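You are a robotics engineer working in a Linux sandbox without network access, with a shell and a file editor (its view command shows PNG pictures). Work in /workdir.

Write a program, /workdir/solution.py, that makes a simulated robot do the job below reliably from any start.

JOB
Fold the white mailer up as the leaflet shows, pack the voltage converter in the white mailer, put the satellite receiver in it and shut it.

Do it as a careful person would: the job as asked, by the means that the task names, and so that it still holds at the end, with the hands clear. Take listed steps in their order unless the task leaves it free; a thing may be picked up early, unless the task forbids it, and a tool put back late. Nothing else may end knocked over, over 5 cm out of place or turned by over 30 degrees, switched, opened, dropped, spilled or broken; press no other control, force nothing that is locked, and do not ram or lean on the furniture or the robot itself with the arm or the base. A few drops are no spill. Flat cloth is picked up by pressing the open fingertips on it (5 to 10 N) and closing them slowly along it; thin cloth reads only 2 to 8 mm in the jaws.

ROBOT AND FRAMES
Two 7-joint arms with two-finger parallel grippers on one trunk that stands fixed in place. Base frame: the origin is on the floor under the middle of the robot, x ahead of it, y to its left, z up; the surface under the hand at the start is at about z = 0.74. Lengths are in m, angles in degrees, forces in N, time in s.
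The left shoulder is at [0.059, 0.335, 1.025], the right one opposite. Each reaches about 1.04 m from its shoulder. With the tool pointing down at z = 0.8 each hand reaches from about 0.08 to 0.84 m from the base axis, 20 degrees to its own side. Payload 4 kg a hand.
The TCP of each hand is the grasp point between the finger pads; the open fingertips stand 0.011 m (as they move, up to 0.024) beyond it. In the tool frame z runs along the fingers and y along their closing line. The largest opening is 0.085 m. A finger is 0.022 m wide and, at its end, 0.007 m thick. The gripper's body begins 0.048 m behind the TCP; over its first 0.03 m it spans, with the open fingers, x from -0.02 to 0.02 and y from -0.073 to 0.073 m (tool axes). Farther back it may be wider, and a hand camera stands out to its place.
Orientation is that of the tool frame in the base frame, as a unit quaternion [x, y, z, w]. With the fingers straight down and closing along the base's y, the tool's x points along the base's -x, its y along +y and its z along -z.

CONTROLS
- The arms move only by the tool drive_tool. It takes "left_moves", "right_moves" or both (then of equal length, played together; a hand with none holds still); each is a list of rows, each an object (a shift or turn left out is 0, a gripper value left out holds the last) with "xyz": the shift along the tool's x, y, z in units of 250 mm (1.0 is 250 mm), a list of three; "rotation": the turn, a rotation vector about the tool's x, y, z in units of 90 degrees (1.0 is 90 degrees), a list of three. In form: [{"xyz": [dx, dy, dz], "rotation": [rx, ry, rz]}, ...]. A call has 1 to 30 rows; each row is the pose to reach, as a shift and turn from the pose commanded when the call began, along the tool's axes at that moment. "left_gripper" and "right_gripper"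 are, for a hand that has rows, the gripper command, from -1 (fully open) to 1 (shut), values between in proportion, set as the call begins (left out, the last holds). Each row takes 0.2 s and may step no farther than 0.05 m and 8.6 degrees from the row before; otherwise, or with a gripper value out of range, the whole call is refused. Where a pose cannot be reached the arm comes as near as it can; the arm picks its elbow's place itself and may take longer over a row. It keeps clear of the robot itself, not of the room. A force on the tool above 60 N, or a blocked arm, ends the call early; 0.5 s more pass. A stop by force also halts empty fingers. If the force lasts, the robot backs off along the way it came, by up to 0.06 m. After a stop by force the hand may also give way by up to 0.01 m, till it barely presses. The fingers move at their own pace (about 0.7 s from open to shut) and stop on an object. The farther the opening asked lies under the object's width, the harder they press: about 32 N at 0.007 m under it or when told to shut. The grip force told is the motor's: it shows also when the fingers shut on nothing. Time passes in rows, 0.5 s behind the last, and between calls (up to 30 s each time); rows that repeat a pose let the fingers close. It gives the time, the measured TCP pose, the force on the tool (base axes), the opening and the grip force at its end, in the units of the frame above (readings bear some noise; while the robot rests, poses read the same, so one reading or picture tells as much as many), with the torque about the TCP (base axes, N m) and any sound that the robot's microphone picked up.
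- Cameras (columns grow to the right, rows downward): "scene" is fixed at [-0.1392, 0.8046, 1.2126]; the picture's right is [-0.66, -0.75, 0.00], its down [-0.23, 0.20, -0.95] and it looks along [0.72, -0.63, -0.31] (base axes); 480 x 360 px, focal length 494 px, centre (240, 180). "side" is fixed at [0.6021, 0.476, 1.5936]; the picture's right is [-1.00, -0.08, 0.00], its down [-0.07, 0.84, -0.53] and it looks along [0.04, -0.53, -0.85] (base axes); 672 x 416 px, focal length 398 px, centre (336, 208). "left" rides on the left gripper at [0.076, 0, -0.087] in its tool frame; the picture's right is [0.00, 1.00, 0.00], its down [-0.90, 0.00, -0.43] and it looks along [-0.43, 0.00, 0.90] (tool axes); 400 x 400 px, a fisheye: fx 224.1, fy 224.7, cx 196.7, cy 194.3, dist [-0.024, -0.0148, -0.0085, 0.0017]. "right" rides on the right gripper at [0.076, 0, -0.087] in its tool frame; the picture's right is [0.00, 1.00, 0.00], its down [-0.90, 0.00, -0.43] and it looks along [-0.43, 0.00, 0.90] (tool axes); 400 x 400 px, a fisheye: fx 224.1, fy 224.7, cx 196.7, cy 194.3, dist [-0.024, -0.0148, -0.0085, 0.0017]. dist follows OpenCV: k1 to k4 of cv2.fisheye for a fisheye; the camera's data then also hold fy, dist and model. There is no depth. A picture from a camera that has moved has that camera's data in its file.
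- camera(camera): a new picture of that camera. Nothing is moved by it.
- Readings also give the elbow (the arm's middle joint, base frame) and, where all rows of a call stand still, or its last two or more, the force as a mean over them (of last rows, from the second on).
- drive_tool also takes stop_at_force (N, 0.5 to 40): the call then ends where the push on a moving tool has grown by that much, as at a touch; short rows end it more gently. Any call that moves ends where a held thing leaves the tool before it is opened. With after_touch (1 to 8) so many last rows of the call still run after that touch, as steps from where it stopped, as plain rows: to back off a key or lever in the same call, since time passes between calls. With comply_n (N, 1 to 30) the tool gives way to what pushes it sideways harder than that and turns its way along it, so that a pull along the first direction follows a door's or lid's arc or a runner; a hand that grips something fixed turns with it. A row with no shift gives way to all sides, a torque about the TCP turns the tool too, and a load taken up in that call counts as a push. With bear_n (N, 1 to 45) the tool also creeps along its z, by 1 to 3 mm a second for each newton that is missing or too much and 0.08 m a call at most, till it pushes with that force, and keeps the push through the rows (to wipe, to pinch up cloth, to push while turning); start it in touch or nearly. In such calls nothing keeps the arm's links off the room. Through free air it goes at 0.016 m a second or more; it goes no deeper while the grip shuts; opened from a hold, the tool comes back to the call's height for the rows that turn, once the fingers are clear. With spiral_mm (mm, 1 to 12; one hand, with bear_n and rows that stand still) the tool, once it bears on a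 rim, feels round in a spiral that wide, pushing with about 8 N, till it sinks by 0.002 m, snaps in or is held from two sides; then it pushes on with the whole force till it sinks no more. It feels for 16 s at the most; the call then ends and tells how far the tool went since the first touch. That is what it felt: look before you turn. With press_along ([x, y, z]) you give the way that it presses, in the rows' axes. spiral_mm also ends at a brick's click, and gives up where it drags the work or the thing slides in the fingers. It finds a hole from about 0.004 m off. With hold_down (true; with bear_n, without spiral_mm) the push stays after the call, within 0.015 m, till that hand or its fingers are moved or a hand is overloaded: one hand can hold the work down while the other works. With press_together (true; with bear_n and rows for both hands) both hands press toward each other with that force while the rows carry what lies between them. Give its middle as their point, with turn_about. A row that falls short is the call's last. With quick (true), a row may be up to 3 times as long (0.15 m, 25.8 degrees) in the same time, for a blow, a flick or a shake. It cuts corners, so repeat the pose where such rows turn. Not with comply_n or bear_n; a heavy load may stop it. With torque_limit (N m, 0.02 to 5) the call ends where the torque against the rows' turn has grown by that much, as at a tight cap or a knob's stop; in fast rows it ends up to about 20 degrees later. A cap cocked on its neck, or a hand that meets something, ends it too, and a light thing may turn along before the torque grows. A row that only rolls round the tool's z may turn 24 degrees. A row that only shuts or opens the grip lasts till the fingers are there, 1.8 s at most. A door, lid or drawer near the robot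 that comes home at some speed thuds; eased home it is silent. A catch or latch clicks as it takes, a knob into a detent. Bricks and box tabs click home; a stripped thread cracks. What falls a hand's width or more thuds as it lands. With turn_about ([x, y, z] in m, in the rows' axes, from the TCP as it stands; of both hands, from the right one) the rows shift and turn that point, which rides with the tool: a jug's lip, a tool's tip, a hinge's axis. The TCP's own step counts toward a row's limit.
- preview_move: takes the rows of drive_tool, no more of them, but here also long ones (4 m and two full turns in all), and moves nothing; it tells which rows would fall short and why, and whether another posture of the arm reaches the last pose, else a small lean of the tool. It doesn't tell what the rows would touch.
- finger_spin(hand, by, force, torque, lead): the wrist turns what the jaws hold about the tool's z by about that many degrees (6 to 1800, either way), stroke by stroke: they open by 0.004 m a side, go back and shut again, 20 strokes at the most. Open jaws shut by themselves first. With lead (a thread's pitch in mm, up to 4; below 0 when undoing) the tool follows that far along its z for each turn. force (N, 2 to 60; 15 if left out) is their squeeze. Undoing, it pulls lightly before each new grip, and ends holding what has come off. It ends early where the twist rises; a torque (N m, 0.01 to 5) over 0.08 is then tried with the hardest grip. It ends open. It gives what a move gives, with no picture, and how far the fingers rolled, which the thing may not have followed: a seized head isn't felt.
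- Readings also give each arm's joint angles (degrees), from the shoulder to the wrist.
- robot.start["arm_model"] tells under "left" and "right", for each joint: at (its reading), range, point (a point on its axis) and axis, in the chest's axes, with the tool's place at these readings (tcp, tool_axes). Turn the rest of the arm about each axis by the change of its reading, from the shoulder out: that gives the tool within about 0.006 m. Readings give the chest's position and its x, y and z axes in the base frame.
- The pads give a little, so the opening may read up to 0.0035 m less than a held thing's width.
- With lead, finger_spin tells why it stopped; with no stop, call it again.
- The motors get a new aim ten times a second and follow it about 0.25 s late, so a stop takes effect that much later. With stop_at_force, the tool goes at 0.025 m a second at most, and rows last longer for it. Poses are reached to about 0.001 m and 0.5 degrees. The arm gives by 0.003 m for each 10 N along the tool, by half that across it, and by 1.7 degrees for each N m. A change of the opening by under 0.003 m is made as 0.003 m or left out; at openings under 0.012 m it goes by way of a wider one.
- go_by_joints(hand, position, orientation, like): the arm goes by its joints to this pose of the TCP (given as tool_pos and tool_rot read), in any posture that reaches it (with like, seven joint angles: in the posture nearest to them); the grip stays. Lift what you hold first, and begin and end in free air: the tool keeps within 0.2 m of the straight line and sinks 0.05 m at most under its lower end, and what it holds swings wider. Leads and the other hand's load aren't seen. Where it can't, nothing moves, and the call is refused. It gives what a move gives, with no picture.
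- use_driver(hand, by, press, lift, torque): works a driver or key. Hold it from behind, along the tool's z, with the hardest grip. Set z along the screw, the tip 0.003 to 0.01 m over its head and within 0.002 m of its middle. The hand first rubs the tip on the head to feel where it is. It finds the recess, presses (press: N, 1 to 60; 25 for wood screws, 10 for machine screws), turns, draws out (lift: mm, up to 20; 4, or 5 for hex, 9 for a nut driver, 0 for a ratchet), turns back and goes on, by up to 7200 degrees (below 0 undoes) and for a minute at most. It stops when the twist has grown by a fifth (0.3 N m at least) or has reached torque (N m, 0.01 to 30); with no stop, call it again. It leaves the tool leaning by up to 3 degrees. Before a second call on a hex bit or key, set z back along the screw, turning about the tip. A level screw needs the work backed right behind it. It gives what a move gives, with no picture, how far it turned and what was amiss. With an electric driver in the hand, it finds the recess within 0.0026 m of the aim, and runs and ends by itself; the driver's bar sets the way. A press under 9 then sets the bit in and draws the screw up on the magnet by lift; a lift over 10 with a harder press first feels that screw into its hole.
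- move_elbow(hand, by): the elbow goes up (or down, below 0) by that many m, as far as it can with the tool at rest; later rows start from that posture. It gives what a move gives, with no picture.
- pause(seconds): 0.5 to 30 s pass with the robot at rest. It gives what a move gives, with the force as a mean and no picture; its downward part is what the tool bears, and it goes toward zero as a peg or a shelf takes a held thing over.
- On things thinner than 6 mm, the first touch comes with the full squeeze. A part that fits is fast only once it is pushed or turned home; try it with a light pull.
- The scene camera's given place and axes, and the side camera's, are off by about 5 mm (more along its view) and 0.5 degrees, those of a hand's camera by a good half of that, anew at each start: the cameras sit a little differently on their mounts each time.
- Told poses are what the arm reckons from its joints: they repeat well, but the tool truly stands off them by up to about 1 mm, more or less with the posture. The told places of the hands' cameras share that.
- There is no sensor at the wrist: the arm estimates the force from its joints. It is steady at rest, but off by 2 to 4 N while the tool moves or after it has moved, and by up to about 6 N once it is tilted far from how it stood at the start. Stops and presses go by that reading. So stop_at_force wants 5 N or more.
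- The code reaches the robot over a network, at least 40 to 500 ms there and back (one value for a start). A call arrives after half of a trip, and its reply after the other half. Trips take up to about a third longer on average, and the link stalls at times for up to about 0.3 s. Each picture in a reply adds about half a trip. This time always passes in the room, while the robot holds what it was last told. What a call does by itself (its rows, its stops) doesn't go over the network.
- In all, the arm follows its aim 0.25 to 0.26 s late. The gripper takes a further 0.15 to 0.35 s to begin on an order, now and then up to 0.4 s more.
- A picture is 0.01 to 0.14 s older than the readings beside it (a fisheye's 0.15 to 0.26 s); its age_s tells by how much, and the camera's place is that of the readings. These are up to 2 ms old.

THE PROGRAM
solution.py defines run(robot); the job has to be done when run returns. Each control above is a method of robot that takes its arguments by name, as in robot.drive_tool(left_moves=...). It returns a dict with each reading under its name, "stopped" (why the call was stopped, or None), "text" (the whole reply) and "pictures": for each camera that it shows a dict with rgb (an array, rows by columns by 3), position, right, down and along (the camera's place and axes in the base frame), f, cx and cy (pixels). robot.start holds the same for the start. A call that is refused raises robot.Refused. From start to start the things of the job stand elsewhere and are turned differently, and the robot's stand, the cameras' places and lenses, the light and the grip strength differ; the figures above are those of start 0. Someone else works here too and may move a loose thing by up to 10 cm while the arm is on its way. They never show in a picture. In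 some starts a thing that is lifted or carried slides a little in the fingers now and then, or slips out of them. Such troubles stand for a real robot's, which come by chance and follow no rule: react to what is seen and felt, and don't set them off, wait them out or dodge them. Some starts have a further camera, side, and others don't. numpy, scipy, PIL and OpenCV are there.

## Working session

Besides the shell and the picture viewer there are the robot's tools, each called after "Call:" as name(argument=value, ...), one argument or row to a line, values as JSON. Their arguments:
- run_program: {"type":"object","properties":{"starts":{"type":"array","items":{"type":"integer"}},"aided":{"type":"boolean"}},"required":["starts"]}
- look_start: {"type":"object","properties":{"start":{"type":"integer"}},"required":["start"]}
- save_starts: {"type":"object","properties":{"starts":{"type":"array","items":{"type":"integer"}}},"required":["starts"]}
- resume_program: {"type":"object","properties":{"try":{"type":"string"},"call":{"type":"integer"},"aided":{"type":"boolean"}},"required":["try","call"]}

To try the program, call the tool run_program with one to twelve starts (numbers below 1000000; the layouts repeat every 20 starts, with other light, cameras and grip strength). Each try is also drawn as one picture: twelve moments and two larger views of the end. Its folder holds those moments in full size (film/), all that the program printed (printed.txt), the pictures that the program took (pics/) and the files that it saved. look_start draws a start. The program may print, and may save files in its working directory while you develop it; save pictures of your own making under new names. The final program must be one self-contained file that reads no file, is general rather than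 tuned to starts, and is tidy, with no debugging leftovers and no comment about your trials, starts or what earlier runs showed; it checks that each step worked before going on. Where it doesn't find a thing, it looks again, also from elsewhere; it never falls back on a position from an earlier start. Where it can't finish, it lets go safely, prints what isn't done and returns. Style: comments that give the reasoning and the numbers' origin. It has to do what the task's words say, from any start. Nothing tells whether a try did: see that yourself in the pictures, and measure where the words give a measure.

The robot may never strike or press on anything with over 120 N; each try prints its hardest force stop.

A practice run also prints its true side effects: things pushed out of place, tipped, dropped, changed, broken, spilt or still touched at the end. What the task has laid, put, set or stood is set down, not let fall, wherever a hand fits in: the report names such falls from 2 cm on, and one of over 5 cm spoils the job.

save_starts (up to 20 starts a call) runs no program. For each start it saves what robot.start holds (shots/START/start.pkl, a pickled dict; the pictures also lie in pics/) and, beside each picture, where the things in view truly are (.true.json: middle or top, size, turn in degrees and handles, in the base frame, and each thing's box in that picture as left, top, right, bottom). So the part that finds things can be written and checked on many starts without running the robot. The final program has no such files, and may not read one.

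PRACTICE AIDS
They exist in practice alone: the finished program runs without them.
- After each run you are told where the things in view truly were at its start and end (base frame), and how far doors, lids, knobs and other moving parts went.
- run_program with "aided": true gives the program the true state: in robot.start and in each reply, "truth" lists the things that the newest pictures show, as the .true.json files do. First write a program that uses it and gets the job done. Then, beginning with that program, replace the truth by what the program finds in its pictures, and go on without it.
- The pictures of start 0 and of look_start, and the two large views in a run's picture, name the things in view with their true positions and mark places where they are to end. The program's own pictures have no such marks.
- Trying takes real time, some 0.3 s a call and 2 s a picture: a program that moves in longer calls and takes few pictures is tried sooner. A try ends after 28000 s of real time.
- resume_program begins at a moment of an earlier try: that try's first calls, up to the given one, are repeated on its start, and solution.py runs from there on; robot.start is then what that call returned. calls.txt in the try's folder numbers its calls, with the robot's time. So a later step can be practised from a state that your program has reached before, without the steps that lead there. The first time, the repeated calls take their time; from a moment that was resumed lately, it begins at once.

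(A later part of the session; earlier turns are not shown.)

```bash
cd /workdir && cat sk.py && cat exp.py
```

```text
def hold_floor(A,B,h,u,v,out=35,fwd=0,n=45,over=0.03):
    R=tool('front',out,fwd); tip=(0,-0.0075,0.024)
    A.move(**{h:[mp(B,h,[u,v,over],R,tip),mp(B,h,[u,v,0.005],R,tip)]})
    press(A,h,n)
def where(A,B,h,tip):
    s=SIDE[h]; return tipat(A,B,h,(tip[0],s*tip[1],tip[2]))*[s,1,1]
def hook(A,B,h,E,n,R,tip,L,top,push=0.0045,m=None):
    # E edge point, n its outward normal, m the outward normal of the hinge L behind it
    E=np.array(E,float); n=np.array(n,float); m=n if m is None else np.array(m,float); Z=np.array([0,0,1.])
    go=lambda P,**k:A.move(**{h:[mp(B,h,q,R,tip) for q in P]},**k)
    for k in range(3):
        z=-0.0012*Z
        go([E+0.007*n+x*Z for x in (0.02,0.01,0.005,0.0025,0.001,0)]+[E+0.006*n+z,E+0.006*n+z]+[E-x*n+z for x in list(np.arange(-0.004,push,0.002))+[push]]+[E-push*n])
        d=-push
        for j in range(3):
            lag=(where(A,B,h,tip)-E)@n-d
            if abs(lag-push)<0.001: break
            d-=push-lag; go([E+d*n+z,E+d*n])
        rep(A,B,h,f'push lag={lag*1000:.1f} d={d*1000:.1f}',tip)
        if k==0: E=E+(d+lag)*n
        E0=E-push*n; r=L-push*0.7
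        def arc(b): return E0-m*r*(1-cosd(b))+Z*r*sind(b)
        at=lambda x:arc(np.degrees(np.arcsin(x/r)))
        go([at(x) for x in list(np.arange(0.001,0.012,0.001))+[0.012,0.014,0.016]])
        lag=(where(A,B,h,tip)-at(0.016))@m
        rep(A,B,h,f'rise16 lag={lag*1000:.1f}',tip)
        if lag>0.0025:
            go([at(x) for x in list(np.arange(0.018,0.03,0.002))+list(np.arange(0.03,r*sind(top),0.004))]+[arc(top)])
            lag=(where(A,B,h,tip)-arc(top))@m
            rep(A,B,h,f'rise lag={lag*1000:.1f}',tip)
            go([arc(top*0.75),arc(top*0.5),arc(top*0.3),arc(top*0.3)+0.013*n],step=0.015)
            return E
    raise SystemExit
def front_wall(A,B,h,top=140):
    u=0.03; L=0.0605; w=.085
    R=tool('in',fwd=3); tip=(0.0,-w/2,tip_z(w))
    e=hook(A,B,h,[u,-0.1145,0],[0,-1,0],R,tip,L,32,0.007)[1]; hv=e+L
    go=lambda P,**k:A.move(**{h:P},**k)
    def T(v,z): return mp(B,h,[u,v,z],R,tip)
    d=0.012
    def fw(a): return T(hv-(L-0.0035)*cosd(a),L*sind(a)-d) if a<90 else T(hv+0.001-(L-d)*cosd(a)-0.0015*sind(a),0.0025+(L-d)*sind(a)-0.0015*cosd(a))
    go([T(e-0.008,0.004)]+[fw(a) for a in list(range(14,top,6))+[top]],step=0.01); rep(A,B,h,'fold',tip)
    go([fw(a) for a in range(top,60,-12)]+[T(e+0.02,0.05),T(e+0.02,0.09)],step=0.02); rep(A,B,h,'free',tip)
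def back_wall(A,B,h,top,a0=None):
    w=0.085; k=19; tip=(0,w/2,tip_z(w)); R=tool('in',fwd=-3); r=0.150; d=0.014
    go=lambda P,**k:A.move(**{h:P},**k)
    def at(b,r,d=0.0,u=0.114): return mp(B,h,[u,0.054+r*cosd(b),r*sind(b)-d],R,tip)
    def fw(a): return at(a,r-0.0005,d) if a<90 else at(a,r-d)
    if a0 is None:
        R1=tool('in',fwd=-3,yaw=-k)
        go([mp(B,h,[0.11,0.21,0.1],R1,tip)])
        hook(A,B,h,[0.108,0.2045,0],[sind(k),cosd(k),0],R1,tip,0.1505,42,0.0045,[0,1,0])
        go([at(8,r+0.01,d)]); a0=8
    else:
        go([at(a0-12,r,d-0.06),at(a0-12,r,d)],step=0.02); a0-=8
    go([fw(a) for a in list(range(a0,top,5))+[top]],step=0.015); rep(A,B,h,f'fold {top}',tip)
    lo=top*0.5-12
    go([fw(a) for a in np.arange(top,lo,-8)]+[at(lo,r,d),at(lo,r,d-0.06)],step=0.025); rep(A,B,h,'free',tip)
def key(B,h,k,cam='front',tip=(0,0,0.024)):
    return mp(B,h,np.array(k[:3])/1000,tool(cam,k[3],k[4]),tip)
EAR={1:[(156,75,80,30,18),(158,88,40,30,18),(152,97,24,30,18),(142,98,20,30,18),(141,80,21,30,18),(140,70,23,30,18),(136,57,27,30,17),(129,45,29,28,15),(120,35,30,26,12),(110,28,32,23,10),(99,25,34,20,8),(87,27,37,17,6),(75,33,39,15,4),(63,42,35,15,4),(54,53,29,15,4)],
    -1:[(130,-106,80,0,-6),(130,-106,35,0,-6),(131,-90,32,0,-5),(132,-75,29,0,-2),(131,-58,28,0,2),(127,-45,29,0,3),(120,-35,30,0,4),(110,-28,32,0,5),(99,-25,34,0,6),(87,-27,37,2,6),(76,-32,39,3,6),(64,-41,35,4,6),(55,-51,30,4,6)]}
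def ear(A,B,h,t):
    K=EAR[t]; go=lambda P,**k:A.move(**{h:[key(B,h,q) for q in P]},**k)
    travel(A,**{h:key(B,h,K[0])},grip={h:0})
    go(K[1:-4],step=0.01); rep(A,B,h,'90')
    go(K[-4:],step=0.008); rep(A,B,h,'top')
    k=K[-6]
    go(K[-2:-7:-1]+[(k[0]+8,k[1],90,k[3],k[4])],step=0.02); rep(A,B,h,'free')
def right_up(A,B,h,n=18):
    u=0.092
    go=lambda P,**k:A.move(**{h:P},**k)
    def T(z,w,f=0,v=0,u=u): return mp(B,h,[u,v,z],tool('in',fwd=f),(0,0,tip_z(w)))
    w=0.085
    travel(A,**{h:T(0.09,w,v=0.002)},grip={h:w})
    go([T(0.07,w,v=0.002),T(0.062,w,v=0.002),T(0.057,w,v=0.002)],step=0.01); rep(A,B,h,'touch',(0,0,tip_z(w)))
    w=0.045
    go([T(0.048,w,v=0.001)]*3,grip={h:w}); rep(A,B,h,f'w={A.last[h+"_grip_width"]}',(0,0,tip_z(w)))
    w=0.02
    go([T(0.044,w,4),T(0.041,w,8),T(0.041,w,10)],grip={h:w}); rep(A,B,h,f'w={A.last[h+"_grip_width"]}',(0,0,tip_z(w)))
    go([T(0.041,w,10,u=u-0.012)],step=0.005); rep(A,B,h,'shift',(0,0,tip_z(w)))
    press(A,h,n); rep(A,B,h,f'held w={A.last[h+"_grip_width"]}',(0,0,tip_z(w)))
def K(B,h,u,z,o,f,w): return mp(B,h,[u/1000,0,z/1000],tool('front',o,f),(0,w/2 if w else 0.0076,tip_z(w)))
def side_up(A,B,h,back=True):
    go=lambda P,**k:A.move(**{h:[K(B,h,*q) for q in P]},**k)
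    R=tool('front',1); tip=(0,0.0076,0.024)
    travel(A,**{h:mp(B,h,[0.226,0,0.04],R,tip)},grip={h:0})
    hook(A,B,h,[0.219,0,0],[1,0,0],R,tip,0.085,35,0.0055)
    arc=lambda a:(93.4+np.interp(a,[6,20],[121,115])*cosd(a),119*sind(a)-9,1,min(8,a/7),0)
    go([(228,3,1,0,0)]+[arc(a) for a in list(range(6,31,3))+list(range(35,71,5))],step=0.012); rep(A,B,h,'70',tip)
    if back:
        P=[(115,106,5,8,0),(97,107,10,8,0),(78,105,17,8,0),(62,97,25,8,0),(53,85,25,8,0)]
        go(P,step=0.008); rep(A,B,h,'150',tip)
        go(P[::-1]+[(140,92,5,8,0),(150,88,5,8,0)],step=0.012); rep(A,B,h,'back',tip)
def side_in(A,B,h):
    go=lambda P,**k:A.move(**{h:[K(B,h,*q) for q in P]},**k)
    w=0.05; tip=(0,w/2,tip_z(w))
    go([(150,90,5,8,w),(150,90,5,8,w),(125,100,5,8,w),(105,105,10,8,w),(85,105,17,8,w),(66,99,25,8,w),(55,86,30,8,w),(52,74,30,8,w)],grip={h:w},step=0.008); rep(A,B,h,'170',tip)
    go([(51,62,24,8,w),(49,48,14,8,w),(48,34,0,8,w)],step=0.006); rep(A,B,h,'220',tip)
    for u,z,w in ((62,26,0.035),(75,18,0.021),(84.5,14,0.0108),(85.2,14,0.0097)):
        go([(u,z,0,8,w)]*3,grip={h:w if w>0.01 else 0}); rep(A,B,h,f'w={A.last[h+"_grip_width"]}',(0,w/2,tip_z(w))); sounds(A)
def sounds(A):
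    std=('tool_pos','tool_rot','ft_force','ft_torque','grip_width','grasp_force','joint angles','elbow','joints allow','chest','time_s','still pressing','mean force')
    for l in A.last['text'].split('\n'):
        if not any(k in l.split(':')[0] for k in std) and not l.startswith('truth'): print('     >',l[:300])
def wallang(A,B):
    out={}
    for t in A.last['truth']:
        n=t['name'][13:]
        if n in('front wall','back wall'): out[n[0]]=t['now']
        if n in('left lid wing','right lid wing','lid') and 'b' not in out:
            q=B.inv(t['centre']); out['b~']=round(np.degrees(np.arctan2(q[2]-0.0015,q[1]-0.054)),1)
    return out
def side_click(A,B,h):
    tip=(0,0,0.024)
    T=lambda v,z,f,u=90.3,o=0:mp(B,h,[u/1000,v/1000,z/1000],tool('front',o,f),tip)
    go=lambda P,**k:A.move(**{h:[T(*q) for q in P]},**k)
    go([(0,20,8)]*3+[(10,24,20),(25,30,35),(35,32,45),(37,24,45)],grip={h:0.016},step=0.01); rep(A,B,h,f'lean w={A.last[h+"_grip_width"]} {wallang(A,B)}',tip); sounds(A)
    go([(37,24,45)]*4,grip={h:0}); rep(A,B,h,f'w={A.last[h+"_grip_width"]}',tip); sounds(A)
    for z in (16,12,9,6,4,2,0):
        go([(37,z,45)],step=0.003); rep(A,B,h,f'z{z} w={A.last[h+"_grip_width"]} {wallang(A,B)}',tip); sounds(A)
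        if A.force(h)[2]>44: break
    go([(37,z,45)]*10); rep(A,B,h,f'wait',tip); sounds(A)
    go([(37,22,45)],step=0.005); rep(A,B,h,f'z22',tip); sounds(A)
    go([(37,26,45)]*3,grip={h:0.03}); rep(A,B,h,'open',tip); sounds(A)
def slide(A,B,N,h,q,R,tip):
    n=int(np.ceil(max(np.linalg.norm(N.o-B.o)/0.015,abs(N.yaw-B.yaw)/4)))
    P=[mp(Box(*(B.o+(N.o-B.o)*k/n)[:2],B.yaw+(N.yaw-B.yaw)*k/n),h,q,R,tip) for k in range(1,n+1)]
    A.move(**{h:P})
def KO(B,h,u,z,o,f,w): return mp(B,h,[u/1000,0,z/1000],tool('front',o,f),(0,-w/2,tip_z(w)))
def side_up(A,B,h,back=True,verbose=False):
    w=0.06; R=tool('front',4); tip=(0,-w/2,tip_z(w))
    travel(A,**{h:mp(B,h,[0.226,0,0.04],R,tip)},grip={h:w})
    hook(A,B,h,[0.219,0,0.0005],[1,0,0],R,tip,0.085,35,0.0055)
    go=lambda P,**k:A.move(**{h:[KO(B,h,*q,w) for q in P]},**k)
    def arc(a):
        r=np.interp(a,[5,20,35,70],[120,113,110,108]); o=np.interp(a,[5,30,70],[8,12,15])
        return 93.4+r*cosd(a)-9*sind(o),1.5+r*sind(a)-9*cosd(o),o,min(8,a/7)
    go([(226,3,8,0)],step=0.012); rep(A,B,h,'ready',tip)
    for P in ([5,8,11,14],[17,20,23,26],[30,35,40],[45,50,55],[60,65,70]):
        go([arc(a) for a in P],step=0.012); rep(A,B,h,f'{P[-1]} {drift(A,B)}',tip)
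    P=[(110,102,17,8),(95,104,20,8),(78,102,23,8),(62,95,25,8),(53,85,25,8)]
    go(P,step=0.008); rep(A,B,h,'150',tip)
    go(P[::-1]+[(140,92,15,8),(165,88,10,8),(165,135,10,8)],step=0.012); rep(A,B,h,'back',tip)
def side_in(A,B,h):
    go=lambda P,**k:A.move(**{h:[K(B,h,*q) for q in P]},**k)
    w=0.05; tip=(0,w/2,tip_z(w))
    go([(170,135,5,8,w),(170,85,5,8,w)],grip={h:w},step=0.02)
    go([(150,88,5,8,w),(125,100,5,8,w),(105,105,10,8,w),(85,105,17,8,w),(66,99,25,8,w),(55,86,30,8,w),(52,74,30,8,w)],step=0.008); rep(A,B,h,'170',tip)
    go([(51,62,24,8,w),(49,48,14,8,w),(48,34,0,8,w)],step=0.006); rep(A,B,h,'220',tip)
    for u,z,w in ((62,26,0.035),(75,18,0.021),(84.5,14,0.0108),(85.2,14,0.0097)):
        go([(u,z,0,8,w)]*3,grip={h:w if w>0.01 else 0}); rep(A,B,h,f'w={A.last[h+"_grip_width"]}',(0,w/2,tip_z(w))); sounds(A)
def thing(A,name):
    for t in A.last.get('truth') or []:
        if t['name']==name: return t
def unclick(A,B,h):
    tip=(0,0,0.024)
    T=lambda v,z,f,u=90.3,o=0:mp(B,h,[u/1000,v/1000,z/1000],tool('front',o,f),tip)
    A.move(**{h:[T(*q) for q in [(35,36,45),(15,60,35),(0,100,25),(-10,130,15,130)]]},step=0.02)
def pack(A,B,t,u,o):
    h='right'; w=t['size'][1]; tip=(0,0,tip_z(w))
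    yaw=(t['yaw']-90+265)%180-265
    D=Box(t['centre'][0],t['centre'][1],yaw); R=tool('front',0,10)
    W=B.pose([0.24,-0.03,0.105],R,tip)
    travel(A,right=W); travel(A,right=D.pose([0,0,0.11],R,tip),grip={h:w+0.02})
    A.move(right=[D.pose([0,0,0.05],R,tip),D.pose([0,0,0.018],R,tip)],step=0.03); rep(A,D,h,'down',tip)
    A.move(right=[A.cmd[h]],grip={h:0}); rep(A,D,h,f'grip {A.last["right_grip_width"]}',tip)
    A.move(right=[D.pose([0,0,0.10],R,tip)],step=0.03)
    R=tool('front',0,10); Rt=rot([0,1,0],o)@R
    z=0.003+0.006+w/2*sind(abs(o))
    travel(A,right=W); A.move(right=[B.pose([0.1,-0.012,0.10],R,tip),B.pose([u*0.6,-0.008,0.10],Rt,tip)])
    A.move(right=[B.pose([u*0.7,-0.002,0.06],Rt,tip),B.pose([u,0.003,0.035],Rt,tip),B.pose([u,0.003,z+0.004],Rt,tip)],step=0.02); rep(A,B,h,'over',tip)
    A.move(right=[B.pose([u,0.003,z],Rt,tip)]); rep(A,B,h,'set',tip)
    A.move(right=[A.cmd[h]]*2,grip={h:w+0.005}); rep(A,B,h,f'open {A.last["right_grip_width"]}',tip)
    A.move(right=[B.pose([u-0.002*np.sign(u),0.003,0.035],Rt,tip),B.pose([u*0.7,-0.002,0.06],Rt,tip),B.pose([u*0.6,-0.008,0.11],Rt,tip)],step=0.03)
    for n in('voltage converter','satellite receiver'):
        q=thing(A,n)
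        if q: print(n,B.inv(q['centre']),q['yaw'],q['tilt'])
    print(drift(A,B))

def pinch(A,B,h,n=0.006):
    tip=(0,0,0.024); T=lambda v,z,f,u=90.3:mp(B,h,[u/1000,v/1000,z/1000],tool('front',0,f),tip)
    travel(A,**{h:T(-35,120,22)},grip={h:0.035})
    A.move(**{h:[T(-20,65,22),T(-10,42,22)]},step=0.025)
    A.move(**{h:[A.cmd[h]]},grip={h:0})
    A.move(**{h:[T(-10,42-n*1000,22)]},step=0.003); rep(A,B,h,f'pinch w={A.last[h+"_grip_width"]} {drift(A,B)}',tip)
def unpinch(A,B,h):
    tip=(0,0,0.024); T=lambda v,z,f,u=90.3:mp(B,h,[u/1000,v/1000,z/1000],tool('front',0,f),tip)
    A.move(**{h:[T(-10,42,22)]}); A.move(**{h:[T(-10,42,22)]},grip={h:0.03})
    A.move(**{h:[T(-20,65,22),T(-35,120,22)]},step=0.03); rep(A,B,h,f'unpinch {drift(A,B)}',tip)
WING=[(190,-10,150,25,10),(185,76,140,30,0),(124,78,110,30,0),(120,66.5,106,30,0),(121.5,51.5,106,30,3),(116.6,35,106,30,6),(104.5,22,106,28,10),(91,16,106,25,15),(72,16,108,20,22),(54.5,25.5,110,15,28),(46.5,36.5,110,12,30),(44.5,44,110,12,30),(44,49,110,12,30)]
def wing(A,B,h):
    K=WING; go=lambda P,**k:A.move(**{h:[key(B,h,q) for q in P]},**k)
    travel(A,**{h:key(B,h,K[0])},grip={h:0})
    go(K[1:3],step=0.03)
    for k in K[3:]:
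        go([k],step=0.008); rep(A,B,h,f'{k[:2]} {drift(A,B)}')
    go([k]*8); rep(A,B,h,'wait')
    go(K[-2:-7:-1]+[(110,-5,125,25,15),(150,-20,150,25,10)],step=0.015); rep(A,B,h,f'free {drift(A,B)}')
def flap_pt(th,ph,r=54.5,n=0):
    a=th+ph
    return 54-104.5*sind(th)-r*sind(a)+n*cosd(a),62.5+104.5*cosd(th)+r*cosd(a)+n*sind(a)
def flap_key(th,ph,f):
    a=th+ph
    if a<90+f: v,z=flap_pt(th,ph,54.5,1.5)
    else:
        v,z=flap_pt(th,ph,43.5,1.5); v-=11*cosd(f); z-=11*sind(f)
    return (0,v,z,10,f)
def run(robot):
    A=Arms(robot); B=Box(0.461,0.0712,-90.3)
    h='right'; go=lambda P,**k:A.move(**{h:[key(B,h,q) for q in P]},**k)
    go([(30,40,250,10,10),(0,58,232,10,10),(0,58,224,10,10)],step=0.03); rep(A,B,h,'over')
    go([(0,58,220,10,10)],step=0.002); rep(A,B,h,'touch')
    for th,ph in ((3,8),(6,17),(5,30),(4,50),(3,70),(2,90),(0,110),(-1,125),(-2,140)):
        k=flap_key(th,ph,15 if ph<100 else 25)
        go([k],step=0.006); rep(A,B,h,f'{th},{ph} {np.round(k[1:3])} {drift(A,B)}')
    go([flap_key(0,110,25),(0,-25,170,10,20),(0,-25,220,10,20)],step=0.012); rep(A,B,h,'free')
```

```bash
cd /workdir && cat t12.py; cat t10.py | head -60; cat model.py; cat s2.sh short.sh mk.sh; ls runs | tail -5; ls runs/060_start4 runs/060_start4/film; tail -5 runs/059_start4/calls.txt
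```

```text
from t10 import *
def sind(a): return np.sin(np.radians(a))
def cosd(a): return np.cos(np.radians(a))
def flap_pt(th,ph,r=54.5,n=0):
    a=th+ph
    return 54-104.5*sind(th)-r*sind(a)+n*cosd(a),62.5+104.5*cosd(th)+r*cosd(a)+n*sind(a)
M=np.diag([-1,1,1]); N=np.diag([1,-1,1])
def L(q,R): return pose(M@np.array(q)/1000,M@R@N,(0,0,0.024))
def Rr(q,R): return pose(np.array(q)/1000,R,(0,0,0.024))
stop=L((-5,68,35),tool('front',45,-10,15))
for th,ph in ((0,0),(2,90),(0,110),(20,111),(40,111),(60,111),(65,110)):
    f=25 if ph>100 else 15
    if th+ph<90+f: v,z=flap_pt(th,ph,54.5,1.5)
    else:
        v,z=flap_pt(th,ph,43.5,1.5); v-=11*cosd(f); z-=11*sind(f)
    r=Rr((10,v,z),tool('front',15,f)); a={**BOX,'rW':97,'lW':97,'L':th,'T':ph}
    print(th,ph,round(v),round(z),'R:',clear_panels(r,0,a,0.008),'| L:',clear_panels(stop,0,a,0.008),clear_hands(r,0,stop,0))
for q in ((10,60,90),(20,-5,100),(20,-8,92)):
    p=L(q,tool('front',35,0,15)); print(q,clear_panels(p,0,a,0.008),clear_hands(r,0,p,0))
p=L((10,-30,68),tool('front',35,0,15)); print(clear_panels(p,0,{**a,'L':90,'T':90},0.008))
from plan import *
def tool(cam,out=0,fwd=0,yaw=0):
    roll={'front':0,'in':90}.get(cam,cam)
    return rot([0,0,1],yaw)@rot([1,0,0],fwd)@rot([0,1,0],out)@rot([0,0,1],-roll)@frame([0,0,-1],[0,-1,0])
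BOX=dict(F=89,B=90,rF=90,rB=90,lF=90,lB=90,rO=90,rT=90,rI=90,lO=90,lT=90,lI=90)
if __name__=='__main__':
  for w in (0.052,0.058):
    for u in (0.02,0.03,0.035,0.04):
        for o in (0,-6,-10,-14):
            R=tool('front',o,10)
            p=pose([u,0.002,0.011+0.026*np.sin(np.radians(-o))],R,(0,0,tip_z(0.052)))
            print(w,u,o,clear_panels(p,w,BOX,0.01))
import numpy as np
from scipy.spatial.transform import Rotation as Rot
def rotm(axis,deg): return Rot.from_rotvec(np.asarray(axis,float)/np.linalg.norm(axis)*np.radians(deg)).as_matrix()
def box(c,h,R=np.eye(3)): return (np.array(c,float),np.array(h,float),R)
def link(a,b,hx,ht):
    # a,b (y,z) end points
    a=np.array(a); b=np.array(b); d=b-a; L=np.linalg.norm(d); d=d/L
    R=np.array([[1,0,0],[0,d[1],d[0]],[0,-d[0],d[1]]])
    m=(a+b)/2
    return box([0,m[0],m[1]],[hx,ht,L/2+ht*0.7],R)
def r2(v,a):
    c,s=np.cos(a),np.sin(a); return np.array([c*v[0]-s*v[1],s*v[0]+c*v[1]])
def grip_angle(w):
    # spring link (0.037,0.044) turns inward
    L=np.hypot(0.037,0.044); a0=np.arctan2(0.044,0.037)
    return np.arccos((0.037-(0.0853-w)/2)/L)-a0
def tip_z(w):
    return 0.011+r2([0.037,0.044],grip_angle(w))[1]-0.044
def hand_boxes(w):
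    Z=0.1384; a=grip_angle(w); out={}
    for s,nm in ((1,'+'),(-1,'-')):
        f=lambda p:(s*p[0],p[1]-Z)
        p0=np.array([0.0132,0.0609]); p1=p0+r2([0.037,0.044],a)
        d0=np.array([0.0306,0.0549]); d1=d0+r2([0.0315,-0.0041],a)
        c1=p1+np.array([0.018,-0.0065])
        t=tip_z(w)
        out['pad'+nm]=box([0,s*(w/2+0.0038),t-0.01875],[0.011,0.0038,0.01875])
        out['back'+nm]=link(f(p1+[0.001,0.004]),f(p1+[0.0,0.028]),0.0075,0.0055)
        out['fol'+nm]=link(f(p1),f(c1),0.0135,0.006)
        out['spring'+nm]=link(f(p0),f(p1),0.0195,0.006)
        out['coup'+nm]=link(f(c1),f(d1),0.0115,0.0065)
        out['drv'+nm]=link(f(d0),f(d1),0.009,0.006)
    out['base']=box([0,0,-0.085],[0.03,0.042,0.022])
    out['base2']=box([0,0,-0.125],[0.0375,0.0375,0.022])
    out['wrist']=box([0,0,-0.215],[0.042,0.042,0.07])
    out['cam']=box([0.083,0,-0.102],[0.017,0.017,0.018],rotm([0,1,0],-25.5))
    out['bracket']=box([0.055,0,-0.122],[0.028,0.01,0.005],rotm([0,1,0],-25.5))
    out['mount']=box([-0.047,0,-0.125],[0.012,0.02,0.02])
    out['vision']=box([0.055,0,-0.165],[0.022,0.047,0.014])
    return out
def corners(b):
    c,h,R=b
    return np.array([c+R@(h*np.array([i,j,k])) for i in (-1,1) for j in (-1,1) for k in (-1,1)])
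EDGES=[(i,j) for i in range(8) for j in range(i+1,8) if bin(i^j).count('1')==1]
d=$(ls -d /workdir/runs/* | tail -1); echo $d; cut -c1-400 $d/log.txt | sed -E 's/ [LR](WT|IW|FE|BE|OW)=-?[0-9.]+//g; s/M\[[^]]*\] [-0-9.]+ tilt0//; s/ el=[-0-9.]+//; s/ [FB]W=(8[89]|90)\.[0-9]//g' | cut -c1-${1:-200}; tail -3 $d/printed.txt; tail -1 $d/calls.txt
./last.sh ${1:-1} 400 | sed -E 's/M\[[^]]*\] [-0-9.]+ tilt0//; s/ el=[-0-9.]+//; s/ (RLW|LLW|L)=-?[0-3]\.[0-9]//g' | cut -c1-${2:-210}
cat lib.py sk.py exp.py > solution.py; python -c "import ast;ast.parse(open('solution.py').read())"
056_start4
057_start4
058_start4
059_start4
060_start4
runs/060_start4:
calls.txt
film
film.png
log.txt
printed.txt
solution.py

runs/060_start4/film:
00_404s.png
01_404s.png
02_426s.png
03_426s.png
04_426s.png
05_451s.png
06_451s.png
07_477s.png
08_477s.png
09_477s.png
10_477s.png
11_477s.png
235 451.0 s drive_tool
236 452.9 s drive_tool
237 455.9 s drive_tool
238 457.9 s drive_tool
239 459.8 s drive_tool
```

```bash
cd /workdir && cat plan.py; cat tools_common.py; cat t9.py
```

```text
# offline geometry: panel model, clearances, drawing, IK
import numpy as np, cv2, pickle
from scipy.spatial.transform import Rotation as Rot
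import model
from model import rotm, box, corners, EDGES, tip_z
def hand_boxes(w):
    b=model.hand_boxes(w)
    b['wrist']=box([0,0,-0.225],[0.04,0.04,0.08])
    b['cam']=box([0.083,0,-0.100],[0.014,0.015,0.015],rotm([0,1,0],-25.5))
    b['mount']=box([-0.045,0,-0.115],[0.015,0.02,0.02])
    b['vision']=box([0.05,0,-0.16],[0.022,0.047,0.014])
    return b
H=0.0015
def mirror(poly): return [(-a,b) for a,b in poly]
P={}  # name: parent,pivot,axis,poly
P['floor']=(None,None,None,[(-.093,-.054),(.093,-.054),(.093,.054),(-.093,.054)])
P['F']=('floor',(0,-.054),(-1,0,0),[(-.09,-.054),(.09,-.054),(.09,-.1145),(-.09,-.1145)])
P['B']=('floor',(0,.054),(1,0,0),[(-.09,.054),(.09,.054),(.09,.115),(-.09,.115)])
P['L']=('B',(0,.115),(1,0,0),[(-.082,.115),(.082,.115),(.082,.2195),(-.082,.2195)])
P['T']=('L',(0,.2195),(1,0,0),[(-.077,.2195),(.077,.2195),(.077,.255),(.071,.268),(.058,.274),(-.058,.274),(-.071,.268),(-.077,.255)])
for s,n in ((1,'r'),(-1,'l')):
    m=(lambda p:p) if s>0 else mirror; ax=(0,-s,0)
    P[n+'O']=('floor',(s*.0934,0),ax,m([(.0934,-.054),(.1543,-.054),(.1543,.054),(.0934,.054)]))
    P[n+'T']=(n+'O',(s*.1543,0),ax,m([(.1543,-.052),(.161,-.052),(.161,.052),(.1543,.052)]))
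    P[n+'I']=(n+'T',(s*.161,0),ax,m([(.161,-.051),(.219,-.048),(.219,.048),(.161,.051)]))
    for t,e in ((-1,'F'),(1,'B')):
        P[n+e]=(e,(s*.09,0),ax,m([(.09,t*.057),(.139,t*.057),(.139,t*.097),(.115,t*.112),(.09,t*.112)]))
    P[n+'W']=('L',(s*.082,0),ax,m([(.082,.117),(.095,.120),(.11,.130),(.123,.144),(.134,.160),(.134,.194),(.082,.212)]))
def samples(poly,d=0.004):
    poly=np.array(poly); pts=[]
    for a,b in zip(poly,np.roll(poly,-1,0)):
        n=max(1,int(np.linalg.norm(b-a)/0.002)); pts+=[a+(b-a)*k/n for k in range(n)]
    lo,hi=poly.min(0),poly.max(0); c=(poly*1e5).astype(np.int32)
    pts+=[(x,y) for x in np.arange(lo[0],hi[0],d) for y in np.arange(lo[1],hi[1],d) if cv2.pointPolygonTest(c,(x*1e5,y*1e5),False)>0]
    pts=np.array(pts); return np.c_[pts,np.full(len(pts),H)]
S={n:samples(p[3]) for n,p in P.items()}
def tf(n,ang):
    par,piv,ax,_=P[n]
    if par is None: return np.eye(3),np.zeros(3)
    R0,t0=tf(par,ang); R=rotm(ax,ang.get(n,0)); c=np.array([*piv,H])
    return R0@R,R0@(c-R@c)+t0
def panel_pts(ang):
    out={}
    for n in P:
        R,t=tf(n,ang); out[n]=S[n]@R.T+t
    return out
def sdf(b,pts):
    c,h,R=b; q=np.abs((pts-c)@R)-h
_hp={}
def hand_pts(w):
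    k=round(w,4)
    if k not in _hp:
        out={}
        for n,(c,h,R) in hand_boxes(w).items():
            g=[np.linspace(-x,x,max(2,int(2*x/0.006)+1)) for x in h]
            G=np.stack(np.meshgrid(*g),-1).reshape(-1,3); G=G[(np.abs(np.abs(G)-h)<1e-9).any(1)]
            if n in('wrist','base2'):
                r=np.hypot(G[:,0],G[:,1]); G[:,:2]*=np.minimum(1,h[0]/np.maximum(r,1e-9))[:,None]
            out[n]=G@R.T+c
        _hp[k]=out
    return _hp[k]
def hsdf(n,b,q):
    if n in('wrist','base2'):
        c,h,R=b; d=np.c_[np.hypot(q[:,0],q[:,1])-h[0],np.abs(q[:,2]-c[2])-h[2]]
        return np.linalg.norm(np.maximum(d,0),axis=1)+np.minimum(d.max(1),0)
    return sdf(b,q)
def clear_panels(pose,w,ang,lim=0.012):
    p,R=pose; out=[]; B=hand_boxes(w)
    for pn,pts in panel_pts(ang).items():
        q=(pts-p)@R
        ds={n:hsdf(n,b,q).min()-H for n,b in B.items()}
        pads=min((d,n) for n,d in ds.items() if n.startswith('pad')); rest=min((d,n) for n,d in ds.items() if not n.startswith('pad'))
        for d,n in (pads,rest):
            if d<lim: out.append(f'{pn}:{n}={d*1000:.1f}')
    z=min(((v@R.T+p)[:,2].min(),n) for n,v in hand_pts(w).items() if not n.startswith(('pad','back')))
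    if z[0]<lim: out.append(f'table:{z[1]}={z[0]*1000:.1f}')
    return ' '.join(out)
def clear_hands(a,wa,b,wb):
    best=(9,'','')
    Bb=hand_boxes(wb)
    for n,pts in hand_pts(wa).items():
        q=(pts@a[1].T+a[0]-b[0])@b[1]
        for m,bx in Bb.items():
            d=hsdf(m,bx,q).min()
            if d<best[0]: best=(d,n,m)
    return f'{best[0]*1000:.0f}({best[1]},{best[2]})'
def draw(hands,ang,views=((0,0),(90,0),(0,90)),S_=1100,size=(520,440),centre=(0,0.02,0.12)):
    ims=[]
    for az,el in views:
        V=rotm([1,0,0],el)@rotm([0,0,1],-az); im=np.full((size[1],size[0],3),255,np.uint8)
        def px(X):
            Y=(np.asarray(X)-centre)@V.T; return np.c_[size[0]/2+Y[:,0]*S_,size[1]/2-Y[:,2]*S_].round().astype(np.int32)
        for n in P:
            R,t=tf(n,ang); X=np.c_[np.array(P[n][3]),np.full(len(P[n][3]),H)]@R.T+t
            cv2.polylines(im,[px(X)],True,(0,0,0),1,cv2.LINE_AA)
        for ((p,R),w),col in zip(hands,((200,0,0),(0,0,220))):
            for b in hand_boxes(w).values():
                uv=px(corners(b)@R.T+p)
                for i,j in EDGES: cv2.line(im,tuple(uv[i]),tuple(uv[j]),col,1,cv2.LINE_AA)
        ims.append(im)
    return np.hstack(ims)
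def unit(v):
    v=np.asarray(v,float); return v/np.linalg.norm(v)
def frame(z,x):
    z=unit(z); x=np.asarray(x,float); x=unit(x-z*(x@z)); return np.stack([x,np.cross(z,x),z],1)
rot=rotm
def pose(q,R,tip): return np.asarray(q,float)-R@np.asarray(tip,float),R
# ---- arm
class Arm:
    def __init__(s,start,h):
        m=start['arm_model'][h]; s.at=np.array(m['at']); s.rng=np.array(m['range']); s.pt=np.array(m['point'])+start['chest position']
        s.ax=np.array([unit(a) for a in m['axis']]); s.tcp=np.array(m['tcp'])+start['chest position']; s.R=Rot.from_matrix(np.array(m['tool_axes']).T).as_matrix()
    def fk(s,q):
        R=np.eye(3); t=np.zeros(3); pts=[]; axs=[]
        for i in range(7):
            pts.append(R@s.pt[i]+t); axs.append(R@s.ax[i])
            Q=Rot.from_rotvec(s.ax[i]*np.radians(q[i]-s.at[i])).as_matrix()
            t=R@(s.pt[i]-Q@s.pt[i])+t; R=R@Q
        return R@s.tcp+t,R@s.R,np.array(pts),np.array(axs)
    def ik(s,p,R,q,it=30):
        q=np.array(q,float); mid=s.rng.mean(1); half=(s.rng[:,1]-s.rng[:,0])/2
        for k in range(it):
            p0,R0,pts,axs=s.fk(q)
            e=np.r_[p-p0,0.3*Rot.from_matrix(R@R0.T).as_rotvec()]
            J=np.r_[np.cross(axs,p0-pts).T,0.3*axs.T]
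            Ji=J.T@np.linalg.inv(J@J.T+1e-5*np.eye(6))
            g=-0.06*((q-mid)/half)**7
            dq=Ji@e+(np.eye(7)-Ji@J)@g*(k<it-4)
            q=np.clip(q+np.degrees(dq)*min(1,0.3/max(np.abs(dq).max(),1e-9)),s.rng[:,0]+1,s.rng[:,1]-1)
        p0,R0,pts,_=s.fk(q)
        return q,np.linalg.norm(p-p0)+0.3*Rot.from_matrix(R@R0.T).magnitude(),pts
import pickle, json, glob, numpy as np, cv2
def load(s):
    return pickle.load(open(f'/workdir/shots/{s}/start.pkl','rb'))
def truth(s):
    d={}
    for f in glob.glob(f'/workdir/shots/{s}/pics/*.true.json'):
        for t in json.load(open(f))['things']:
            d[t['name']]=t
    return d
def save(name,rgb):
    cv2.imwrite('/workdir/v/'+name, cv2.cvtColor(rgb,cv2.COLOR_RGB2BGR))
def project(p,P):
    d=P-np.asarray(p['position'])
    x=d@np.asarray(p['right']); y=d@np.asarray(p['down']); z=d@np.asarray(p['along'])
    if p.get('model')=='fisheye':
        r=np.hypot(x,y); th=np.arctan2(r,z); k=p['dist']
        td=th*(1+k[0]*th**2+k[1]*th**4+k[2]*th**6+k[3]*th**8)
        s=td/np.maximum(r,1e-9)
        return np.stack([p['cx']+p['f']*x*s,p['cy']+p['fy']*y*s],-1)
    return np.stack([p['cx']+p['f']*x/z,p['cy']+p['f']*y/z],-1)
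def ray(p,u,v):
    if p.get('model')=='fisheye':
        x=(u-p['cx'])/p['f']; y=(v-p['cy'])/p['fy']; td=np.hypot(x,y); th=td; k=p['dist']
        for _ in range(20):
            th=td/(1+k[0]*th**2+k[1]*th**4+k[2]*th**6+k[3]*th**8)
        s=np.sin(th)/max(td,1e-9); d=np.array([x*s,y*s,np.cos(th)])
    else:
        d=np.array([(u-p['cx'])/p['f'],(v-p['cy'])/p['f'],1])
    return d[0]*np.asarray(p['right'])+d[1]*np.asarray(p['down'])+d[2]*np.asarray(p['along'])
def onplane(p,u,v,z=0.74):
    d=ray(p,u,v); o=np.asarray(p['position']); return o+d*(z-o[2])/d[2]
def loadpic(path):
    p=json.load(open(path+'.json')); p['rgb']=cv2.cvtColor(cv2.imread(path+'.png'),cv2.COLOR_BGR2RGB); return p
from tools_common import *
for s in range(20):
    t=truth(s); st=load(s)
    m=t['white mailer']
    o=[f"{s:2d} M {m['centre'][:2]} {m['yaw']:6.1f}", 'side' if 'side' in st['pictures'] else '    ']
    for n in t:
        if not n.startswith('white mailer') and not n.startswith('goal'):
            o.append(f"{n.split()[-1][:5]} {t[n].get('centre',t[n].get('top'))[:2]} {t[n].get('yaw')}")
    print(*o)
print(truth(4).keys())
import pprint
t=truth(4)
for n in t:
    if 'wing' in n or 'lid' in n or 'flap' in n or 'goal' in n or 'conv' in n: print(t[n])
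```

```bash
cd /workdir && python t9.py; ./s2.sh; ls start0/pics shots/4/pics
```

```text
 0 M [0.619, 0.128] -125.0 side conve [0.763, -0.261] 34.0 recei [0.711, -0.183] 34.0 board [0.737, -0.222] 34.0
 1 M [0.512, 0.056]  -76.0 side conve [0.772, -0.283] 105.0 recei [0.682, -0.307] 105.0
 2 M [0.372, 0.013] -109.0 side conve [0.496, -0.371] -45.0 recei [0.562, -0.304] -45.0
 3 M [0.4, 0.043]  -96.0 side conve [0.489, -0.274] 149.0 recei [0.441, -0.355] 149.0
 4 M [0.368, 0.089]  -97.0 side conve [0.596, -0.269] 116.0 recei [0.512, -0.311] 116.0 board [0.554, -0.29] 116.0
 5 M [0.464, 0.137]  -36.0 side conve [0.644, -0.366] -16.0 recei [0.67, -0.276] -16.0
 6 M [0.382, 0.066]  -80.0 side conve [0.53, -0.381] -14.0 recei [0.554, -0.289] -14.0 board [0.542, -0.335] -14.0
 7 M [0.466, 0.104]  -74.0 side conve [0.559, -0.351] -30.0 recei [0.605, -0.269] -30.0 board [0.582, -0.31] -30.0
 8 M [0.499, 0.051] -114.0 side conve [0.661, -0.251] 74.0 recei [0.57, -0.225] 74.0 board [0.615, -0.238] 74.0
 9 M [0.614, 0.058]  -94.0 side conve [0.677, -0.231] -120.0 recei [0.758, -0.277] -120.0 board [0.718, -0.254] -120.0
10 M [0.423, 0.143]  -97.0 side conve [0.467, -0.343] 28.0 recei [0.423, -0.26] 28.0 board [0.445, -0.301] 28.0
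11 M [0.379, 0.042]  -94.0 side conve [0.43, -0.269] -129.0 recei [0.503, -0.328] -129.0 board [0.467, -0.298] -129.0
12 M [0.423, 0.003]  -70.0 side conve [0.638, -0.275] 116.0 recei [0.553, -0.316] 116.0 board [0.596, -0.296] 116.0
13 M [0.373, 0.066]  -85.0 side conve [0.327, -0.341] -43.0 recei [0.392, -0.272] -43.0 board [0.359, -0.306] -43.0
14 M [0.352, 0.044] -126.0 side conve [0.43, -0.382] 1.0 recei [0.427, -0.288] 1.0 board [0.428, -0.335] 1.0
15 M [0.376, 0.112]  -67.0 side conve [0.342, -0.322] -79.0 recei [0.434, -0.304] -79.0 board [0.388, -0.313] -79.0
16 M [0.529, 0.061] -129.0 side conve [0.687, -0.228] -106.0 recei [0.777, -0.254] -106.0
17 M [0.505, 0.076] -126.0 side conve [0.537, -0.27] 108.0 recei [0.448, -0.3] 108.0 board [0.492, -0.285] 108.0
18 M [0.419, 0.081] -125.0 side conve [0.373, -0.324] 40.0 recei [0.312, -0.253] 40.0
19 M [0.469, -0.017] -119.0 side conve [0.63, -0.291] -149.0 recei [0.678, -0.371] -149.0 board [0.654, -0.331] -149.0
dict_keys(['white mailer', 'voltage converter', 'white mailer inside', 'satellite receiver', 'small work board', 'white mailer back wall', 'white mailer lid', 'white mailer left back ear', 'white mailer right back ear', 'white mailer left lid wing', 'white mailer right lid wing', 'white mailer left outer wall', 'white mailer right outer wall', 'white mailer tuck flap', 'white mailer front wall', 'white mailer left wall top'])
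{'name': 'voltage converter', 'centre': [0.596, -0.269, 0.761], 'size': [0.074, 0.052, 0.018], 'yaw': 116.0, 'tilt': 0, 'foot_top_z': [0.752, 0.77], 'box': [30, 195, 61, 228]}
{'name': 'white mailer lid', 'centre': [0.534, 0.068, 0.741], 'moves': 'turns', 'axis': [-0.12, -0.99, 0.0], 'pivot': [0.482, 0.075, 0.741], 'now': -0.0, 'shut_open': [90.0, 0.0], 'box': [143, 151, 234, 210]}
{'name': 'white mailer left lid wing', 'centre': [0.547, 0.172, 0.741], 'handles': [[0.561, 0.192, 0.741]], 'moves': 'turns', 'axis': [0.99, -0.12, 0.0], 'pivot': [0.543, 0.15, 0.741], 'now': 0.0, 'shut_open': [90.0, 0.0], 'box': [225, 161, 255, 208]}
{'name': 'white mailer right lid wing', 'centre': [0.522, -0.035, 0.741], 'handles': [[0.53, -0.058, 0.741]], 'moves': 'turns', 'axis': [-0.99, 0.12, 0.0], 'pivot': [0.523, -0.013, 0.741], 'now': 0.0, 'shut_open': [90.0, 0.0], 'box': [117, 151, 143, 198]}
{'name': 'white mailer tuck flap', 'centre': [0.613, 0.059, 0.741], 'handles': [[0.632, 0.056, 0.741]], 'moves': 'turns', 'axis': [-0.12, -0.99, 0.0], 'pivot': [0.586, 0.062, 0.741], 'now': -0.0, 'shut_open': [90.0, 0.0], 'box': [145, 202, 222, 232]}
/workdir/runs/060_start4
[1] over t=462 oF=10 tip=[-1.4, 57.6, 224.0] F=[-0.2, -1.4, 0.7]  LLW=96.1 L=-1.5 RLW=98.2
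[2] touch t=463 oF=10 tip=[-1.4, 57.9, 221.8] F=[-0.8, -1.4, 3.5]  LLW=96.1 L=-1.5 RLW=98.2
[3] 3,8 [ 40. 221.] drift=[-0.2, -0.1],0.05 t=465 oF=11 tip=[-0.7, 38.8, 221.2] F=[-0.8, -0.1, 1.6]  TF=0.7 LLW=96.1 L=3.9 RLW=98.2
[4] 6,17 [ 23. 217.] drift=[-0.2, -0.1],0.05 t=466 oF=10 tip=[-0.8, 22.5, 218.9] F=[0.2, -1.0, 2.6]  TF=2.5 LLW=96.1 L=8.1 RLW=98.2
[5] 5,30 [ 15. 212.] drift=[-0.2, -0.1],0.05 t=467 oF=9 tip=[-1.1, 14.7, 217.0] F=[0.9, -2.4, 8.3]  TF=4.2 LLW=96.1 L=10.3 RLW=98.2
[6] 4,50 [  4. 200.] drift=[-0.2, -0.1],0.05 t=468 oF=8 tip=[-0.6, 1.7, 211.8] F=[3.5, -5.7, 19.0]  TF=16.4 LLW=96.1 L=11.9 RLW=98.2
[7] 3,70 [ -3. 184.] drift=[-0.2, -0.1],0.05 t=470 oF=9 tip=[-1.0, -5.0, 186.7] F=[1.3, -3.9, 4.4]  TF=66.7 LLW=96.1 L=2.5 RLW=98.2
[8] 2,90 [ -4. 167.] drift=[0.3, 0.0],0.30 t=471 oF=9 tip=[-0.9, -5.6, 168.0] F=[1.1, -4.3, 5.6]  TF=88.7 LLW=96.1 L=1.0 RLW=98.2
[9] 0,110 [  2. 150.] drift=[0.3, 0.0],0.30 t=472 oF=8 tip=[-1.3, 1.5, 150.7] F=[-1.1, -3.6, 2.5]  TF=109.0 LLW=96.1 L=-1.0 RLW=98.2
[10] -1,125 [  9. 139.] drift=[0.3, 0.1],-0.03 t=474 oF=8 tip=[-1.3, 6.9, 144.4] F=[-0.2, -6.6, 9.3]  TF=115.9 LLW=96.1 RLW=98.2 BW=87.2
[11] -2,140 [ 17. 131.] drift=[0.3, 1.0],0.30 t=474 oF=9 tip=[-1.2, 14.0, 144.9] F=[4.1, -13.1, 21.4]  TF=116.1 LLW=96.1 L=2.1 RLW=98.2 BW=84.1
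[12] free t=477 oF=8 tip=[-0.9, -25.6, 220.5] F=[-1.2, -1.2, -0.9]  LLW=96.1 TF=63.3 L=1.1 RLW=98.2
251 477.4 s drive_tool
shots/4/pics:
000_left.json
000_left.png
000_left.true.json
000_right.json
000_right.png
000_right.true.json
000_scene.json
000_scene.png
000_scene.true.json
000_side.json
000_side.png
000_side.true.json

start0/pics:
000_left.json
000_left.png
000_right.json
000_right.png
000_scene.json
000_scene.png
000_side.json
000_side.png
```

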